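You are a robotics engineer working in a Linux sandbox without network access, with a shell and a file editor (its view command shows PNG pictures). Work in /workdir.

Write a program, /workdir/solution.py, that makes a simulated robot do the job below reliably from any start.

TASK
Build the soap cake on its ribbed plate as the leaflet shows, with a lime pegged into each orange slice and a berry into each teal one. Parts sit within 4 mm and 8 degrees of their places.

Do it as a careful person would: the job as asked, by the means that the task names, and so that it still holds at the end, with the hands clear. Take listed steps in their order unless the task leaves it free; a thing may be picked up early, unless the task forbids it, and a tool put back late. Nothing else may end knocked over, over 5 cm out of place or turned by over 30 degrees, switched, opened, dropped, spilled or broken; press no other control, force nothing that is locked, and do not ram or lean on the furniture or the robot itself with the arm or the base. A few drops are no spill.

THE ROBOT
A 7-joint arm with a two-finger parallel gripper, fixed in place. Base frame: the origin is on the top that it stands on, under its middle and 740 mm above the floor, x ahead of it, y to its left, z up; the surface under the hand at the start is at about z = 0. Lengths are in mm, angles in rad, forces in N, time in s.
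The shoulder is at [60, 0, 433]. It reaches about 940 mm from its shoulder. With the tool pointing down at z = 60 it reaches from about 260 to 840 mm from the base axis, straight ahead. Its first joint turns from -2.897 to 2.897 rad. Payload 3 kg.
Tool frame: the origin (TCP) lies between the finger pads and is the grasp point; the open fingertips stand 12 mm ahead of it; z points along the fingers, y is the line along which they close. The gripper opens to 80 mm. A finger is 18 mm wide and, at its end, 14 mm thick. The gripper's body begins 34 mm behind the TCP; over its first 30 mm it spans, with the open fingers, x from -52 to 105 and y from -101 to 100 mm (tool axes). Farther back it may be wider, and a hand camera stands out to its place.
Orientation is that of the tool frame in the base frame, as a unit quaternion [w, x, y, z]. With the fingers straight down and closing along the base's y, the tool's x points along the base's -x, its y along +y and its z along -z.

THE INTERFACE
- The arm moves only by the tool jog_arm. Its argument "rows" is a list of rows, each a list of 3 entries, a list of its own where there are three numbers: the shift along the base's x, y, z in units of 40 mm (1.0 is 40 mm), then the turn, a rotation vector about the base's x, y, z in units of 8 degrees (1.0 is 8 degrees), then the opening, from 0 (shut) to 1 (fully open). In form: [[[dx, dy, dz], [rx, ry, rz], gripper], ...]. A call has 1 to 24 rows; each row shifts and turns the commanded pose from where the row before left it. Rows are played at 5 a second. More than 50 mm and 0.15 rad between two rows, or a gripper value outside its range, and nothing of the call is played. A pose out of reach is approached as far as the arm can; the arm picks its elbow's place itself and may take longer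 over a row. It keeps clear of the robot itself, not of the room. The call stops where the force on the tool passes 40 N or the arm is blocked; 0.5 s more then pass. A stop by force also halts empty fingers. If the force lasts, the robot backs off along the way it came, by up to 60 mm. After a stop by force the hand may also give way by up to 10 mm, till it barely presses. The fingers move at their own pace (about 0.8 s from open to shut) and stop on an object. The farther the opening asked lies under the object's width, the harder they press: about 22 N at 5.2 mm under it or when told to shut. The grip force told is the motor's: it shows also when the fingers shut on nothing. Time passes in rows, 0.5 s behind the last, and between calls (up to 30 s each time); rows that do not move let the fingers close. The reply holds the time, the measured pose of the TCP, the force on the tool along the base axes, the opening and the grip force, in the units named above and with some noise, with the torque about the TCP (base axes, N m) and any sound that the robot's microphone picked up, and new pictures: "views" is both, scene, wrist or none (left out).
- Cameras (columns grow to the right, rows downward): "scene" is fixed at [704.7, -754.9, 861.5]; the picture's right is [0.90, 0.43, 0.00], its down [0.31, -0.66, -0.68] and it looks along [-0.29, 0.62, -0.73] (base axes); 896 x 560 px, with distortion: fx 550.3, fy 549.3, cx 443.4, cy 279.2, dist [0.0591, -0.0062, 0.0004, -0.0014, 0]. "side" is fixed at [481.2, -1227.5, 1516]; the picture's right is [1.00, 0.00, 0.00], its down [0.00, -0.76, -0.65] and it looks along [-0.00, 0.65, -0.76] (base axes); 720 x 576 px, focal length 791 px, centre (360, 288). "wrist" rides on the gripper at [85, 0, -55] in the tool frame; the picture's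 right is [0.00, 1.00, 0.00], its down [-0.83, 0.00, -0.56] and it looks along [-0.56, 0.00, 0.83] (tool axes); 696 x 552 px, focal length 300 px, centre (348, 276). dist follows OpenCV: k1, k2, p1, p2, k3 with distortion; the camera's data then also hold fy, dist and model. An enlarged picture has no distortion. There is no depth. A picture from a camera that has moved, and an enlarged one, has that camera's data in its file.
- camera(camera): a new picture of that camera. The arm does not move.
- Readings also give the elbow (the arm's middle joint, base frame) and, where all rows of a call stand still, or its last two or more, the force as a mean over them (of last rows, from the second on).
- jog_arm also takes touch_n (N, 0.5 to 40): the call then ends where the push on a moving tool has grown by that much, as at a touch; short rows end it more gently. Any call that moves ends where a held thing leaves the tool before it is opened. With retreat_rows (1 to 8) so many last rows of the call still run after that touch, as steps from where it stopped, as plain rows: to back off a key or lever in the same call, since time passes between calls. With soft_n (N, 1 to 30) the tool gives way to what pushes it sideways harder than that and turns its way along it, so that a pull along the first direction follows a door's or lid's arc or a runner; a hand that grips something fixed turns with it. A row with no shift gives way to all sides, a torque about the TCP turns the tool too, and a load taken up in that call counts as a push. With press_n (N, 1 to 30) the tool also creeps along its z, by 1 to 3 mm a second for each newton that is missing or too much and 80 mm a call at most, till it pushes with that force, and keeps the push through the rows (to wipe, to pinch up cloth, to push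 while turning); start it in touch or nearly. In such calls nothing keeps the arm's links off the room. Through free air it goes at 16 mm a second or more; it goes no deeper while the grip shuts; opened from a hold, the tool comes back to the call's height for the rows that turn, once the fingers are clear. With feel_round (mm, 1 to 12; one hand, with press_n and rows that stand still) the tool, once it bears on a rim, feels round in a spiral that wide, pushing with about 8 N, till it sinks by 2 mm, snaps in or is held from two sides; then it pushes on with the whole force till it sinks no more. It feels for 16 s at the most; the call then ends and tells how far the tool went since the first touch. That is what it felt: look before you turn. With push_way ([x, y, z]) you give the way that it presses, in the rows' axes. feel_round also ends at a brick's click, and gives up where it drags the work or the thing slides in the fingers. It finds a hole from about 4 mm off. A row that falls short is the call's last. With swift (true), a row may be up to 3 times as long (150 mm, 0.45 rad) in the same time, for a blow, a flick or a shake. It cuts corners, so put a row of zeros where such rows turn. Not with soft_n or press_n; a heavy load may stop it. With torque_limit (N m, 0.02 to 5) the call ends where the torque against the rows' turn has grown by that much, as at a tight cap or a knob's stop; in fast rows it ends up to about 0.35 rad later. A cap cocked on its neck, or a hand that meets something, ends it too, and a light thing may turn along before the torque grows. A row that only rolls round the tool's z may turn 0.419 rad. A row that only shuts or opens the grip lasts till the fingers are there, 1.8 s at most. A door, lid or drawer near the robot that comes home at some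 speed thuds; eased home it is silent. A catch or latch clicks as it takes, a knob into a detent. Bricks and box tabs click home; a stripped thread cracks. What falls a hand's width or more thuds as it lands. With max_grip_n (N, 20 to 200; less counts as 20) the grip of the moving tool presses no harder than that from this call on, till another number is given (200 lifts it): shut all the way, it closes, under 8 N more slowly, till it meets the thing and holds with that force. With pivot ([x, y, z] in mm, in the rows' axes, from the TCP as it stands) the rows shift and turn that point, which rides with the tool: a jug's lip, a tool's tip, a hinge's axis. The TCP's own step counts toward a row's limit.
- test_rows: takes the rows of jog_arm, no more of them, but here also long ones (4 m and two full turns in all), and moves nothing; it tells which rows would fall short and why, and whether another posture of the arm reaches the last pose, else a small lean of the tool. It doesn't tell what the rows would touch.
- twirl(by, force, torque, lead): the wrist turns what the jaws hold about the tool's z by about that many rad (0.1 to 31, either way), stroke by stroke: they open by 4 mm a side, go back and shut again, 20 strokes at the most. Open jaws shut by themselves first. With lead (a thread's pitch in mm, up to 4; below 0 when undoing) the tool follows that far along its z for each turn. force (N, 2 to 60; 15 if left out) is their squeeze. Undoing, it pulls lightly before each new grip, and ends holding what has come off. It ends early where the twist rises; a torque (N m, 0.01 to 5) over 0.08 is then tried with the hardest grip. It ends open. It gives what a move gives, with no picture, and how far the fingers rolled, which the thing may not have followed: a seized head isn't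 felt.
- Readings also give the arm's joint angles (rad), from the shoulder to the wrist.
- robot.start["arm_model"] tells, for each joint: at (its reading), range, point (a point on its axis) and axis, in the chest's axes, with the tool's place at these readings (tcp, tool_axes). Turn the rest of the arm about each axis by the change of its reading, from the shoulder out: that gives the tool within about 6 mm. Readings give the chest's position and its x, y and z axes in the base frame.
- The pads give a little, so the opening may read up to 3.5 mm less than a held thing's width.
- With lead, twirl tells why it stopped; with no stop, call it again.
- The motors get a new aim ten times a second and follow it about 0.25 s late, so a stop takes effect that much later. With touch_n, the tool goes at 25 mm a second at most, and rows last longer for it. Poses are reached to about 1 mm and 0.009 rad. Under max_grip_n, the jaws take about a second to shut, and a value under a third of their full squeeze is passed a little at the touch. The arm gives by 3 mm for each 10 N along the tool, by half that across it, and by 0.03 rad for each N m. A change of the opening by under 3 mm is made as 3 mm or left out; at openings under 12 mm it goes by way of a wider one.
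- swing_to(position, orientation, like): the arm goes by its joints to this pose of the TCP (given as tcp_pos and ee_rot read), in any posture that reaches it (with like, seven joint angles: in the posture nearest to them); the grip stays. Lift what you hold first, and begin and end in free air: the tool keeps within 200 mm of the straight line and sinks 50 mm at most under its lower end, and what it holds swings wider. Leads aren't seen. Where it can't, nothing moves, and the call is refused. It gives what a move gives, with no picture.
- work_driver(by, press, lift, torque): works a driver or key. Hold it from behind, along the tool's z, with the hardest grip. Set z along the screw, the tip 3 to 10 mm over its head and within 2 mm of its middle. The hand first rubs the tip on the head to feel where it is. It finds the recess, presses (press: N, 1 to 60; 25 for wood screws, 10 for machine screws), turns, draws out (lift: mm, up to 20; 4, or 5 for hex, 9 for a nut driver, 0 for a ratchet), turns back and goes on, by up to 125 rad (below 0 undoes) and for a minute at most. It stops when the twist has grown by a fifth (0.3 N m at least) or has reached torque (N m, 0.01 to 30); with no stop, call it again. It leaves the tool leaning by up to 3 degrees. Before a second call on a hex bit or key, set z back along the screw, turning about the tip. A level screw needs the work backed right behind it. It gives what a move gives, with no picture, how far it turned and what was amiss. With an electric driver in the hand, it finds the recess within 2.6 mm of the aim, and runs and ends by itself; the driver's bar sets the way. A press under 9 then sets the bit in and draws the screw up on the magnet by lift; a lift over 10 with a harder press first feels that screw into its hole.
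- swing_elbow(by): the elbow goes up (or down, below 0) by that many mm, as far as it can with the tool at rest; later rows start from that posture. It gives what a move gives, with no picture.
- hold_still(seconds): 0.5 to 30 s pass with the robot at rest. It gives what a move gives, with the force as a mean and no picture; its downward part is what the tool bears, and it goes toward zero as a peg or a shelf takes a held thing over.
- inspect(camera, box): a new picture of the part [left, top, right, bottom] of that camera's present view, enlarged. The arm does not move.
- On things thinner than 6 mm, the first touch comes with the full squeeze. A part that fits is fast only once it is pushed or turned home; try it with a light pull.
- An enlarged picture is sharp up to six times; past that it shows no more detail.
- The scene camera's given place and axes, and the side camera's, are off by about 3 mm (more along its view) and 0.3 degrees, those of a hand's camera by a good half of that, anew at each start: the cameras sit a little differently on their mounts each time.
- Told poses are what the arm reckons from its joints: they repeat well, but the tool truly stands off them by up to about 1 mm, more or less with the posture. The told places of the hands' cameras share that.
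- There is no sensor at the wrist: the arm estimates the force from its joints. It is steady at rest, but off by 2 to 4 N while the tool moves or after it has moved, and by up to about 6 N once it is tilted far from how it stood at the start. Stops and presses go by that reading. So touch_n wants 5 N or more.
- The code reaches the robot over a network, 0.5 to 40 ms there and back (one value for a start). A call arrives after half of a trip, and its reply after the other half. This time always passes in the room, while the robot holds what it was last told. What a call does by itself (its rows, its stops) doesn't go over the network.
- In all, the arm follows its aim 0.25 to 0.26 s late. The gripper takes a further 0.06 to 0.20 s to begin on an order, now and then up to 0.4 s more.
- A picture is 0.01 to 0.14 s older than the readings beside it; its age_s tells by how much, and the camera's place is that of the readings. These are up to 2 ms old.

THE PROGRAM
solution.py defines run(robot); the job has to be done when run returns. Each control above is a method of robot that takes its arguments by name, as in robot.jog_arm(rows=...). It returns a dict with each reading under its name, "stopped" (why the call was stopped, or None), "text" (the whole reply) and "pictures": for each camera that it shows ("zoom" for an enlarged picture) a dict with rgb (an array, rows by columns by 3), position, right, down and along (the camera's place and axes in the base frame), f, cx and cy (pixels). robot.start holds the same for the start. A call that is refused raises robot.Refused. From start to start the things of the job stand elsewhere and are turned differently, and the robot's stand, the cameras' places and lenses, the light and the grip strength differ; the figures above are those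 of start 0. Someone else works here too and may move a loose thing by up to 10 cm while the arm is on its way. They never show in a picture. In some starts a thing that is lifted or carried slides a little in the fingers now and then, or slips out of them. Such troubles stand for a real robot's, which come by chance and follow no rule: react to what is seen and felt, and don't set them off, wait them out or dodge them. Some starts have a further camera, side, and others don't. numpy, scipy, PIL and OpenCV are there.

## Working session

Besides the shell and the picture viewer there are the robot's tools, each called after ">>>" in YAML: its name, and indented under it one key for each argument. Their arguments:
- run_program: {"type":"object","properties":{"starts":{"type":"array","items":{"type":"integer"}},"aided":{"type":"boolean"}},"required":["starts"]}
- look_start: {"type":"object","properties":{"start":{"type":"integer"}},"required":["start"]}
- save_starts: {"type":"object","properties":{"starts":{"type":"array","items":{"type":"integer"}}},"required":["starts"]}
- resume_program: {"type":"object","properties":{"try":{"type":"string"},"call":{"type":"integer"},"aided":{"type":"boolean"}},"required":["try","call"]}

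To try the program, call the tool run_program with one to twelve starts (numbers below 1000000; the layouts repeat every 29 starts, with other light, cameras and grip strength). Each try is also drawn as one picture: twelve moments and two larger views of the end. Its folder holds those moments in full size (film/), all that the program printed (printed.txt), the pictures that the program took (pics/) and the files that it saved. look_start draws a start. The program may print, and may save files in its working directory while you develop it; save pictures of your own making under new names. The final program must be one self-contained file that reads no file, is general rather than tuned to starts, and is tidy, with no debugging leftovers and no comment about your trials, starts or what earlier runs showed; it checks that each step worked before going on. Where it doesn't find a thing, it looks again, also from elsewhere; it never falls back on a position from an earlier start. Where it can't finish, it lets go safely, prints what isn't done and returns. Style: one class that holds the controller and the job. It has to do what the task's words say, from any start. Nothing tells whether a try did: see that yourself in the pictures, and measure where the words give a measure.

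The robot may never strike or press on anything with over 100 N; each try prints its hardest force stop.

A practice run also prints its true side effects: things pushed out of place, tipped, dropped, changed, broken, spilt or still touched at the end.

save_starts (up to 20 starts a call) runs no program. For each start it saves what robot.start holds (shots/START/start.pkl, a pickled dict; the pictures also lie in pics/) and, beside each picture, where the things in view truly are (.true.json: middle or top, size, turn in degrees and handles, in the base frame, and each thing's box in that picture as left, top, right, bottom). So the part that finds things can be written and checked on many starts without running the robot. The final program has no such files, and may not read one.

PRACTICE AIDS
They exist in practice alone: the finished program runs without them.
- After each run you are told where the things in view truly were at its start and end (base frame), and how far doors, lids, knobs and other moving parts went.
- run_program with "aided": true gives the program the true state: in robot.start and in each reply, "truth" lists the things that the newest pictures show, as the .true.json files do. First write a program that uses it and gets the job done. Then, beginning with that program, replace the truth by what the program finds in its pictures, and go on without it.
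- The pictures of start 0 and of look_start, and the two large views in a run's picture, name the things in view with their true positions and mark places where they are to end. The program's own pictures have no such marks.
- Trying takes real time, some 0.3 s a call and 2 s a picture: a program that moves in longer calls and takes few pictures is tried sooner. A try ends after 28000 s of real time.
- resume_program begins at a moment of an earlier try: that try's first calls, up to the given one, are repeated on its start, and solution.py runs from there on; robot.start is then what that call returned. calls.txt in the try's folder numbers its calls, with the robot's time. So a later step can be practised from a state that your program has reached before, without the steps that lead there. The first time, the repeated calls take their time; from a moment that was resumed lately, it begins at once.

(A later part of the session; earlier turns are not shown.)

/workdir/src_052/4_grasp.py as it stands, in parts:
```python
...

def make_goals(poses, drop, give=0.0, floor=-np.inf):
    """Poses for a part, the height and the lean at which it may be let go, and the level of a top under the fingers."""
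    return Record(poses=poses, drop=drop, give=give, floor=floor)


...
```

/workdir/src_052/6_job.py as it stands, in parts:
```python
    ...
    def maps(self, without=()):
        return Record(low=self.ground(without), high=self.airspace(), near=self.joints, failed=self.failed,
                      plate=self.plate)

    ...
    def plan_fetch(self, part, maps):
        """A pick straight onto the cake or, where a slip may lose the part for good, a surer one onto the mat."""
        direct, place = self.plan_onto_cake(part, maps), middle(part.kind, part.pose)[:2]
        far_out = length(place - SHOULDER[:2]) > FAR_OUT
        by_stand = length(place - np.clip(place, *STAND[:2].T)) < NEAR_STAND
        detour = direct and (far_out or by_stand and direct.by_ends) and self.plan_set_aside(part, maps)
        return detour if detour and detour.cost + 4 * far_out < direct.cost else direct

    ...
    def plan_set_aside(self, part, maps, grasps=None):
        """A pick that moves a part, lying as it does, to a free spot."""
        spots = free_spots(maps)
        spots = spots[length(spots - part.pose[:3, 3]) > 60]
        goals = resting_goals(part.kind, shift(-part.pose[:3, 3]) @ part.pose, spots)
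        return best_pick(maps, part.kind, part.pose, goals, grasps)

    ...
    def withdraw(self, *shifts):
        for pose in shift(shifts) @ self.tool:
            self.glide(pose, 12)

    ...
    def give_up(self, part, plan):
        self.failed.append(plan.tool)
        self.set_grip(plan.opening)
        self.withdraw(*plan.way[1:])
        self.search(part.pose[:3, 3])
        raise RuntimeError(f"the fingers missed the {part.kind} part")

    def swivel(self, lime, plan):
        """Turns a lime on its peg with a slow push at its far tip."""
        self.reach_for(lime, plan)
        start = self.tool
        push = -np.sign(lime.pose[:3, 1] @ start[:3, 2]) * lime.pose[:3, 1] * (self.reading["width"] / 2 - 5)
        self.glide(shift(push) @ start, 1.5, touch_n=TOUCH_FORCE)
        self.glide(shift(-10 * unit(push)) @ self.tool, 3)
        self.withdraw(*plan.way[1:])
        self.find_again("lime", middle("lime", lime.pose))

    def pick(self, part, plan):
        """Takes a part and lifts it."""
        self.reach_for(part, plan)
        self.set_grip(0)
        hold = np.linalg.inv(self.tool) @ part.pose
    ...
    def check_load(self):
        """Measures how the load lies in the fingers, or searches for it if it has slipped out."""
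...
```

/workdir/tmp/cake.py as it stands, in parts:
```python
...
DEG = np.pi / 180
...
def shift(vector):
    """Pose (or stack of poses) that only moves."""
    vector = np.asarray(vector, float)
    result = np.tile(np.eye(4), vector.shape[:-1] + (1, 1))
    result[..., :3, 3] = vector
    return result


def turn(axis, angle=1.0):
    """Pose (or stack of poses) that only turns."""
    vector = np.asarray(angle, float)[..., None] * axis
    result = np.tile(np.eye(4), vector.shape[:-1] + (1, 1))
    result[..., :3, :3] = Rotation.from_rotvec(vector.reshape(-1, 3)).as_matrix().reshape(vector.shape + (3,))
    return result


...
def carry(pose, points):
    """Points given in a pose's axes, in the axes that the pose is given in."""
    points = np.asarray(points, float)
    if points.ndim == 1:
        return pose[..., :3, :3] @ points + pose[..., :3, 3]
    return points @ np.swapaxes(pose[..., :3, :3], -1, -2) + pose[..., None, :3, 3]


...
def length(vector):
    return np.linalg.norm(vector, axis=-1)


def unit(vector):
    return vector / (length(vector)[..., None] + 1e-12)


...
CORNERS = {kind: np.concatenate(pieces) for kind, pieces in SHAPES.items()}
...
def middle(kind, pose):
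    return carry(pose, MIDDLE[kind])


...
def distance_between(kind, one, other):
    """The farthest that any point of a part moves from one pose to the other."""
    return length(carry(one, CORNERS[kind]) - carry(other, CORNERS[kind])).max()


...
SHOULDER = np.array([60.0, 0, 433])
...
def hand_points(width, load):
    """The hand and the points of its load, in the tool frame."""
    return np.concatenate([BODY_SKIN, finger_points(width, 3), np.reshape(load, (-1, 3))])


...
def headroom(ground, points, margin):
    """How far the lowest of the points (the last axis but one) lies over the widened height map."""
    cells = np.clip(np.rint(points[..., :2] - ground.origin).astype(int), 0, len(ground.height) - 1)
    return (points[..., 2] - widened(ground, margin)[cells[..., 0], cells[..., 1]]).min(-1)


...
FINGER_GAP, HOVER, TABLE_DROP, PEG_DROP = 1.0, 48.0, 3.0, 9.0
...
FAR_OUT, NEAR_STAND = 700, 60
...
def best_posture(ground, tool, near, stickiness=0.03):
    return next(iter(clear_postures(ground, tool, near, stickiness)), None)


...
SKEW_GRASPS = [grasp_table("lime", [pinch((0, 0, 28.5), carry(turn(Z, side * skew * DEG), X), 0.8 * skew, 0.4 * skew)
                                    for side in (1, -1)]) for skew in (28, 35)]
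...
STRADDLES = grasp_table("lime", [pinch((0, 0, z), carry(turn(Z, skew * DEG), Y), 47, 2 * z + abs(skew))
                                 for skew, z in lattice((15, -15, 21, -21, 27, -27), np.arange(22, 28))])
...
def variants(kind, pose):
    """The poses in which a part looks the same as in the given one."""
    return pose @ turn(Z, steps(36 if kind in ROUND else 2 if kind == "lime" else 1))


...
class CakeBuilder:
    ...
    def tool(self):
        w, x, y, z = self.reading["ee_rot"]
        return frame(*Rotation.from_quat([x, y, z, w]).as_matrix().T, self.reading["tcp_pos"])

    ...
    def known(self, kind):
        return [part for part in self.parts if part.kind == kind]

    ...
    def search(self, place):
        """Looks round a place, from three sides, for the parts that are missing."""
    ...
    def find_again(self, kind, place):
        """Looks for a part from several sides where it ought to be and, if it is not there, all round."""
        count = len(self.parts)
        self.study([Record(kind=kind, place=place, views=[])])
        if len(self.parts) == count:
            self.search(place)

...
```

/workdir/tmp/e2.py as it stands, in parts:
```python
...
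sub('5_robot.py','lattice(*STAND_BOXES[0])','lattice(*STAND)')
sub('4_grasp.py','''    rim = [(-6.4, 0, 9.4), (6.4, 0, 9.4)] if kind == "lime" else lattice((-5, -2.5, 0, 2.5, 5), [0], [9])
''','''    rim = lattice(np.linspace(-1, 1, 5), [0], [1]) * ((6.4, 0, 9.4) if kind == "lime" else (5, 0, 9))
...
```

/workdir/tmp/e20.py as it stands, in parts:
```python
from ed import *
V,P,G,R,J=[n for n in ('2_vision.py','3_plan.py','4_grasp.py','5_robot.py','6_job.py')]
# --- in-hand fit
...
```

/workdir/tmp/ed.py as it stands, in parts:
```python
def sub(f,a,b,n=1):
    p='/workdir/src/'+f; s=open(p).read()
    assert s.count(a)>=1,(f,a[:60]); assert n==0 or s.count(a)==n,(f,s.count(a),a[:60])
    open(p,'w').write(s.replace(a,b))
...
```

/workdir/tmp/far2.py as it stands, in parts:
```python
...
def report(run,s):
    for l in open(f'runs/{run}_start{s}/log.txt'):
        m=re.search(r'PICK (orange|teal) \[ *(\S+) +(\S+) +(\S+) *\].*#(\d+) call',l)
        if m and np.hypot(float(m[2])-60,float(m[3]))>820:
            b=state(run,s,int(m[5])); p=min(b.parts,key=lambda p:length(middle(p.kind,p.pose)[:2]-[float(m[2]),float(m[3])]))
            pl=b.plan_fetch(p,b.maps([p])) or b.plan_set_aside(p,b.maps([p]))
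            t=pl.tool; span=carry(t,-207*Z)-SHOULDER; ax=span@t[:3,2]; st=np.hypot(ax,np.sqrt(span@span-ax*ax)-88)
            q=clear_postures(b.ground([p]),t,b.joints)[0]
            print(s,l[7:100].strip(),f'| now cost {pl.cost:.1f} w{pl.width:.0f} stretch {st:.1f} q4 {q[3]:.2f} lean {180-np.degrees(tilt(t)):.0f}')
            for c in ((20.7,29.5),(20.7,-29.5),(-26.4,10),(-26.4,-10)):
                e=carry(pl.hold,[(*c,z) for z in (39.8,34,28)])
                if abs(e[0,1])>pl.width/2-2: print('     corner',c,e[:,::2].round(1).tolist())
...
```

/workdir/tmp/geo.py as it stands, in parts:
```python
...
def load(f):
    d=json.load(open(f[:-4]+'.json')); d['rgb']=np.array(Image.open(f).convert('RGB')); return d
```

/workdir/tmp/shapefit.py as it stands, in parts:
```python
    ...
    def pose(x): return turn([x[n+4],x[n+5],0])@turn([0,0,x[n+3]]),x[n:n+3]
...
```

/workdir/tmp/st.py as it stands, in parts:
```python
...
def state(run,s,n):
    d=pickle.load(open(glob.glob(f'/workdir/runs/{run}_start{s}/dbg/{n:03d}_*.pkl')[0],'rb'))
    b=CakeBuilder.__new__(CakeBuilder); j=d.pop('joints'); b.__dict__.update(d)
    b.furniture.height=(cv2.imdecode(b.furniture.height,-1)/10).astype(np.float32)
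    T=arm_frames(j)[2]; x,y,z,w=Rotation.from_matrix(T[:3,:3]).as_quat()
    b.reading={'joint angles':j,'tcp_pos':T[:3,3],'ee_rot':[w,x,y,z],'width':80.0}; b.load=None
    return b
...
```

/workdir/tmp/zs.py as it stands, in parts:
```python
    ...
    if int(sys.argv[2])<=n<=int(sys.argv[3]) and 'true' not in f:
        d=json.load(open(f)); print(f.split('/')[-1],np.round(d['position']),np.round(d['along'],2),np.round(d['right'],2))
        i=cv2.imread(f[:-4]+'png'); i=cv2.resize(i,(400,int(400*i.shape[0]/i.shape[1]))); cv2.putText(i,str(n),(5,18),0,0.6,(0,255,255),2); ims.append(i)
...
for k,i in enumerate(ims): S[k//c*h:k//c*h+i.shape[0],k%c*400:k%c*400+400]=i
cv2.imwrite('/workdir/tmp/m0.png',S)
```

```bash
cd /workdir && cat tmp/ed.py && python - <<'E'
import sys; sys.path.insert(0,'tmp')
from ed import *
sub('4_grasp.py','''def make_goals(''','''def way_back(maps, kind, pick):
    """The shifts that lift a picked part. From far out they draw it nearer, so that a slip leaves it within reach."""
    inward = (SHOULDER - pick.tool[:3, 3]) * [1, 1, 0]
    first, lift = pick.way[1], pick.way[2, 2] - pick.way[1, 2]
    points = first + carry(pick.tool, hand_points(pick.width, carry(pick.hold, CORNERS[kind])))
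    for slant in (length(inward) - FAR_OUT) / np.array([150, 250, 500]) if length(inward) > FAR_OUT else ():
        last = first + lift * (Z + slant * unit(inward))
        flatter = points + np.linspace(0.05, 1, 20)[:, None, None] * (last - first) * [1.5, 1.5, 1]
        if (headroom(maps.low, flatter, 4).min() > FINGER_GAP
                and best_posture(maps.high, shift(last) @ pick.tool, pick.hover) is not None):
            return first, last
    return pick.way[1:]


def make_goals(''')
sub('6_job.py','''        self.withdraw(*plan.way[1:])
        self.check_load()''','''        self.withdraw(*way_back(self.maps(), part.kind, plan))
        self.check_load()''')
E
sh tmp/build.sh; python tmp/lint.py; cat > tmp/far3.py <<'E'
import sys,re,glob,time; sys.path.insert(0,'tmp')
from st import *
def report(run,s):
    for l in open(f'runs/{run}_start{s}/log.txt'):
        m=re.search(r'PICK (\w+) \[ *(\S+) +(\S+) +(\S+) *\].*#(\d+) call',l)
        if m and np.hypot(float(m[2])-60,float(m[3]))>760:
            b=state(run,s,int(m[5])); p=min(b.parts,key=lambda p:length(middle(p.kind,p.pose)[:2]-[float(m[2]),float(m[3])]))
            pl=b.plan_fetch(p,b.maps([p])) or b.plan_set_aside(p,b.maps([p])); t=time.time()
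            print(s,l[7:60].strip(),pl.way[-1].round(),way_back(b.maps([p]),p.kind,pl)[-1].round(),round(time.time()-t,2))
for s in range(265,272): report('052',s)
E
python tmp/far3.py
```

```text
def sub(f,a,b,n=1):
    p='/workdir/src/'+f; s=open(p).read()
    assert s.count(a)>=1,(f,a[:60]); assert n==0 or s.count(a)==n,(f,s.count(a),a[:60])
    open(p,'w').write(s.replace(a,b))
def between(f,a,z,b):
    """replace from the start of a up to (not including) z"""
    p='/workdir/src/'+f; s=open(p).read(); i=s.index(a); j=s.index(z,i+1) if z else len(s)
    open(p,'w').write(s[:i]+b+s[j:])
unused ['__init__', 'run']
1908 lines
265 PICK orange [765.5 345.6  29.4] t0 h135 cost 0.9 w53/ [ 0.  0. 79.] [-37. -18.  79.] 0.12
265 PICK teal [837.4 294.8  29.3] t0 h109 cost 3.7 w53/79 [ 0.  0. 79.] [-59. -23.  79.] 0.12
265 PICK core [890.5 215.   37.7] t0 h1 cost 3.8 w54/80 [ [ 0.  0. 80.] [-74. -19.  80.] 0.12
266 PICK orange [822.5 315.7  29. ] t0 h166 cost 2.1 w54/ [ 0.  0. 80.] [-53. -23.  80.] 0.12
266 PICK teal [765.8 449.   29.3] t0 h-127 cost 2.7 w59/8 [ 0.  0. 80.] [-14.  -9.  80.] 0.12
266 PICK core [887.  242.6  37.9] t0 h-1 cost 4.3 w54/80 [ 0.  0. 80.] [-73. -21.  80.] 0.12
267 PICK orange [882.6 215.   28.6] t0 h78 cost 4.9 w53/7 [ 0.  0. 80.] [-42. -11.  80.] 0.12
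267 PICK teal [816.5 149.4  29.2] t0 h116 cost 1.9 w53/63 [ 0.  0. 80.] [-34.  -7.  80.] 0.12
269 PICK orange [835.5 332.4  24. ] t11 h9 cost 6.5 w54/8 [ 0.  0. 91.] [-78. -33.  91.] 0.12
269 PICK teal [766.8 398.1  25.2] t15 h141 cost 5.1 w53/7 [ 0.  0. 90.] [-55. -31.  90.] 0.11
269 PICK core [826.4 203.1  37.5] t0 h0 cost 0.4 w54/80 [ [ 0.  0. 80.] [-44. -12.  80.] 0.11
270 PICK teal [699.6 464.4  26.3] t15 h65 cost 1.4 w54/80 [ 0.  0. 89.] [-43. -32.  89.] 0.12
270 PICK teal [829.4 151.7  29.3] t0 h178 cost 4.5 w53/79 [ 0.  0. 80.] [-40.  -8.  80.] 0.12
270 PICK core [848.9 312.1  35.6] t19 h45 cost 4.6 w54/80 [ 0.  0. 89.] [-78. -31.  89.] 0.12
270 PICK core [846.3 313.7  35.2] t19 h41 cost 4.4 w54/80 [ 0.  0. 90.] [-77. -31.  90.] 0.12
271 PICK orange [834.4 141.8  29.2] t0 h135 cost 1.3 w54/ [ 0.  0. 80.] [-40.  -8.  80.] 0.12
271 PICK teal [805.2 360.9  26.5] t15 h139 cost 6.0 w53/7 [ 0.  0. 89.] [-65. -32.  89.] 0.11
271 PICK teal [714.8 432.1  29.7] t0 h-178 cost 2.8 w53/7 [ 0.  0. 79.] [-34. -22.  79.] 0.12
271 PICK core [859.1 258.8  37.8] t0 h-1 cost 2.1 w54/80 [ 0.  0. 80.] [-64. -21.  80.] 0.11
```

```bash
cd /workdir && python - <<'E'
import json,glob,numpy as np,cv2
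out=[]
for f in sorted(glob.glob('/workdir/runs/053_start285/pics/*_zoom.json'),key=lambda f:int(f.split('/')[-1].split('_')[0])):
    d=json.load(open(f)); p=np.array(d['position']); R=np.array([d['right'],d['down'],d['along']])
    l=R@(np.array([167,-12,25])-p); im=cv2.imread(f[:-4]+'png'); u=l[:2]/l[2]*d['f']+[d['cx'],d['cy']]
    if np.linalg.norm(u-np.array(im.shape[1::-1])/2)<110: out.append((f.split('/')[-1][:-10],p,im))
print(len(out),[(n,p.round().astype(int).tolist()) for n,p,_ in out[:40]])
sel=out[:24]; S=np.zeros((4*190,6*240,3),np.uint8)
for k,(n,p,im) in enumerate(sel):
    i=cv2.resize(im,(240,190)); cv2.putText(i,n,(5,18),0,0.6,(0,255,255),2); S[k//6*190:k//6*190+190,k%6*240:k%6*240+240]=i
cv2.imwrite('tmp/m0.png',S)
E
```

```text
147 [('089', [455, -199, 286]), ('106', [323, -250, 238]), ('111', [369, -18, 237]), ('583', [375, -7, 126]), ('595', [379, -6, 238]), ('599', [317, -156, 239]), ('602', [363, -88, 239]), ('608', [375, 3, 126]), ('620', [379, -12, 238]), ('624', [317, -162, 239]), ('627', [363, -94, 238]), ('632', [376, -2, 126]), ('644', [379, -19, 238]), ('648', [317, -169, 238]), ('651', [363, -99, 239]), ('656', [351, 7, 126]), ('668', [380, -19, 239]), ('672', [318, -169, 238]), ('675', [364, -100, 238]), ('680', [350, 14, 127]), ('692', [379, -19, 238]), ('696', [317, -169, 238]), ('699', [363, -100, 238]), ('704', [375, 0, 126]), ('716', [380, -19, 239]), ('720', [318, -169, 238]), ('723', [364, -100, 239]), ('728', [375, 0, 127]), ('740', [379, -19, 238]), ('744', [318, -169, 238]), ('747', [364, -100, 238]), ('752', [376, 0, 127]), ('764', [379, -18, 239]), ('768', [318, -169, 239]), ('771', [363, -100, 239]), ('775', [376, 1, 127]), ('788', [380, -19, 238]), ('792', [317, -169, 238]), ('795', [364, -100, 239]), ('799', [351, -2, 127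])]
```

View /workdir/tmp/m0.png

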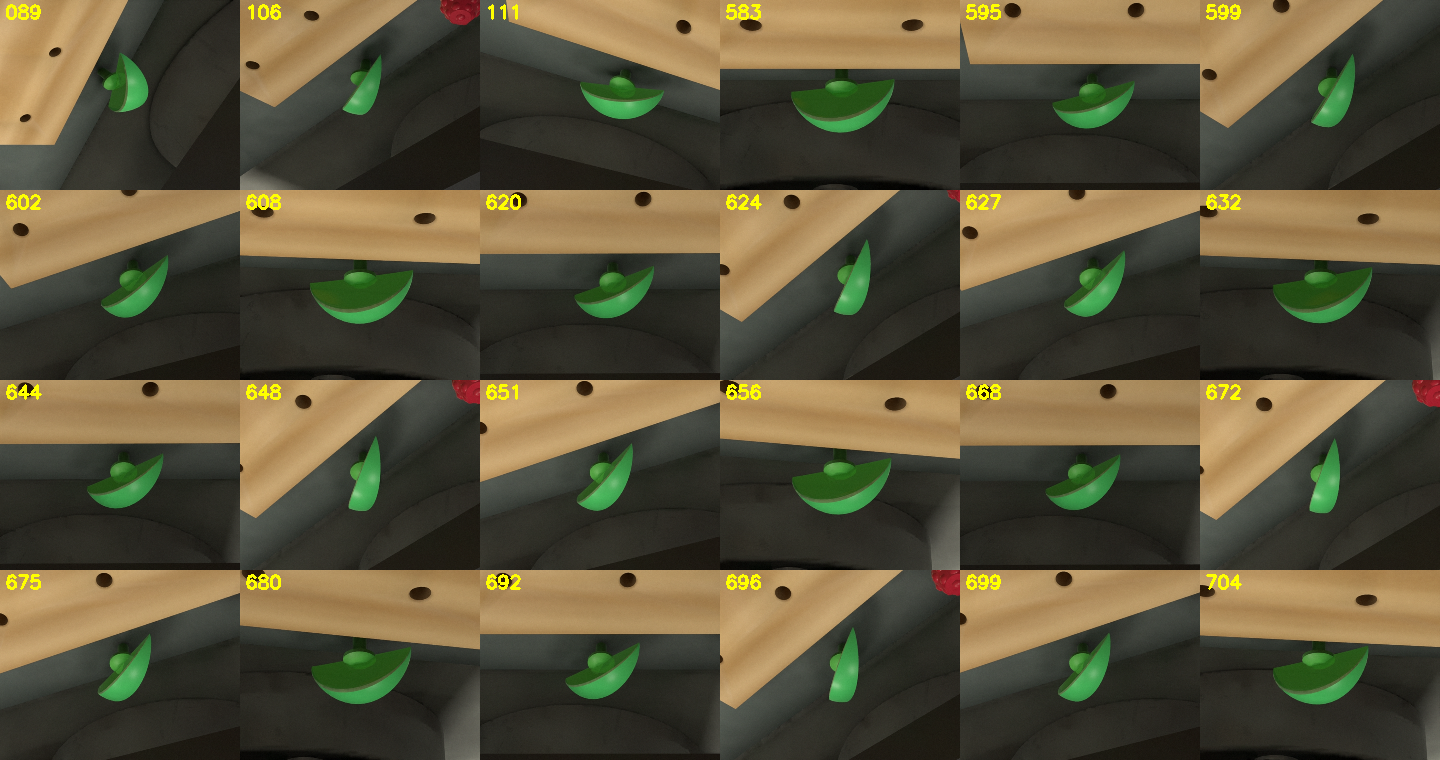

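```bash
cd /workdir && grep "PICK lime\|###\|rec lime \[16" runs/051_start256/log.txt | cut -c1-190 | head -20; for r in 045_start227 034_start198; do grep "PICK lime \[1\|rec lime \[1[5-8]" runs/$r/log.txt | cut -c1-190 | head -12; done
```

```text
   131   rec lime [166.9  -6.   24.9] t0 h15 sup 1.06 n3 #12
   158 ### Setback: not found yet: teal.
   579 PICK lime [423.9 222.3  24.9] t0 h-179 cost 1.5 w13/21 [424. 223.  46.] lean 3 cam 3 sl -0  -> [327. 191.  52.] t0 l3 4s #88 call 462
   615 PICK lime [392.1  65.1  25.1] t0 h-107 cost 0.1 w13/39 [392.  65.  42.] lean 0 cam 0 sl 0  -> [268. 249.  52.] t0 l0 1s #94 call 489
   645 PICK lime [ 257.7 -144.4   24.8] t0 h22 cost 0.7 w13/39 [ 258. -145.   42.] lean 15 cam 15 sl 0  -> [269. 133.  52.] t0 l15 7s #100 call 515
   680 PICK lime [166.9  -6.   24.9] t0 h15 cost 80.2 w47/55 [171.  -6.  46.] lean 58 cam 58 sl 0 way [46.  0.] -> [204. 476.   9.] t0 l58 23s #106 call 543
   733   rec lime [167.1  -9.6  25.5] t0 h25 sup 1.07 n3 #108
   733 PICK lime [167.1  -9.6  25.5] t0 h25 cost 75.0 w47/55 [175.  -8.  42.] lean 35 cam -35 sl 0 way [99. 17.] -> [204. 546.   9.] t0 l35 34s #109 call 567
   782   rec lime [168.9 -17.4  25.4] t0 h30 sup 1.06 n3 #111
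   782 PICK lime [168.9 -17.4  25.4] t0 h30 cost 75.3 w47/55 [177. -15.  42.] lean 35 cam -35 sl -0 way [98. 26.] -> [204. 546.   9.] t0 l35 34s #112 call 590
   836   rec lime [169.8 -23.1  25.1] t0 h-145 sup 1.07 n3 #114
   836 PICK lime [169.8 -23.1  25.1] t0 h-145 cost 18.8 w28/54 [175. -25.  45.] lean 55 cam 55 sl 0 way [ 72. -27.] -> [204. 476.   9.] t0 l55 24s #115 call 615
   901 ### Setback: the fingers missed the lime part.
   917 ### Setback: no grasp for any lime part.
   934 ### Setback: no grasp for any lime part.
   952 ### Setback: no grasp for any lime part.
   952 ### The cake is complete.
   119   rec lime [166.6  -5.9  25.2] t0 h15 sup 1.06 n3 #12
   105   rec lime [166.9  -5.9  26. ] t0 h15 sup 0.96 n4 #13
  1200   rec lime [166.6  -6.2  25.7] t0 h-165 sup 1.04 n3 #144
  1259   rec lime [167.1  -6.   26. ] t0 h-165 sup 1.06 n3 #146
  1311   rec lime [166.6  -6.2  25.5] t0 h-165 sup 1.05 n3 #148
```

```bash
cd /workdir && cat > tmp/l24.py <<'E'
import sys,time; sys.path.insert(0,'tmp')
from st import *
b=state('051',256,106); p=min(b.known('lime'),key=lambda p:p.pose[0,3])
for x,y,h in ((167,-19,33),(167.5,-19,33),(166.5,-19,33)):
    p.pose=shift([x,y,9])@turn(Z,h*DEG); m=b.maps([p])
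    for n,g in (('sure',None),('28',SKEW_GRASPS[0]),('str',STRADDLES),('35',SKEW_GRASPS[1])):
        pl=b.plan_set_aside(p,m,g)
        print(x,y,h,n,pl and (round(pl.cost,1),pl.tool[:3,3].round(1),pl.tool[:3,1].round(2),pl.tool[:3,2].round(2),pl.opening,pl.way[-1].round()))
E
python tmp/l24.py
```

```text
167 -19 33 sure None
167 -19 33 28 None
167 -19 33 str (np.float64(82.0), array([174.8, -17.3,  41.9]), array([ 0.21, -0.98, -0.  ]), array([-0.56, -0.12, -0.82]), np.float64(52.999999999905995), array([75., 16., 90.]))
167 -19 33 35 None
167.5 -19 33 sure None
167.5 -19 33 28 None
167.5 -19 33 str (np.float64(82.4), array([175.3, -17.3,  41.9]), array([ 0.21, -0.98, -0.  ]), array([-0.56, -0.12, -0.82]), np.float64(52.999999999905995), array([99., 21., 90.]))
167.5 -19 33 35 None
166.5 -19 33 sure None
166.5 -19 33 28 None
166.5 -19 33 str (np.float64(87.9), array([174.5, -18.2,  41.9]), array([ 0.1 , -0.99,  0.  ]), array([-0.57, -0.06, -0.82]), np.float64(52.99999999990601), array([101.,  11.,  91.]))
166.5 -19 33 35 None
```

```bash
cd /workdir && python - <<'E'
import sys; sys.path.insert(0,'tmp')
from ed import *
sub('6_job.py','''        self.find_again("lime", middle("lime", lime.pose))
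''','''        self.find_again("lime", middle("lime", lime.pose))
        if any(distance_between("lime", pose, other.pose) < 1.5
               for pose in variants("lime", lime.pose) for other in self.known("lime")):
            self.failed.append(plan.tool)
            raise RuntimeError("the push did not turn the lime")
''')
E
sh tmp/build.sh; python tmp/lint.py; cp tmp/wrap_run.py solution.py; grep -n "cream" runs/052_start271/log.txt | cut -c1-200 | tail
```

```text
unused ['__init__', 'run']
1912 lines
18:   126   rec cream [ 265.6 -228.3   23.2] t124 h48 sup 0.92 n3 #18
246:  1022 PICK cream [ 265.6 -228.3   23.2] t124 h48 cost 6.8 w32/40 [ 262. -233.   29.] lean 64 cam 64 sl -0  -> [465.  88.  70.] t0 l60 1s #168 call 785
247:  1030   fit reach_for cream #169 d [-0.8 -0.1  0. ] r [-0.   0.  -0.5] sup 1.01
250:  1043   fit check_load cream #170 d [-0.3 -0.  -0.6] r [ 0.  -0.4 -0. ] sup 0.75
251:  1052   fit check_load cream #171 d [-0.1 -0.  -0. ] r [-0.1 -0.1  0.2] sup 0.40
254:  1061   fit confirm cream #173 d [-0.1 -0.   0.3] r [ 0.2 -0.1  0.3] sup 0.17
255:  1077   rec cream [464.5  87.4  92.7] t0 h10 sup 0.91 n3 #174
256:  1077 ### Setback: the cream part does not show in its place.
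266:  1094   fit inspect cream #183 d [-0.  -0.2  0.3] r [-0.   0.4  1.5] sup 0.93
```

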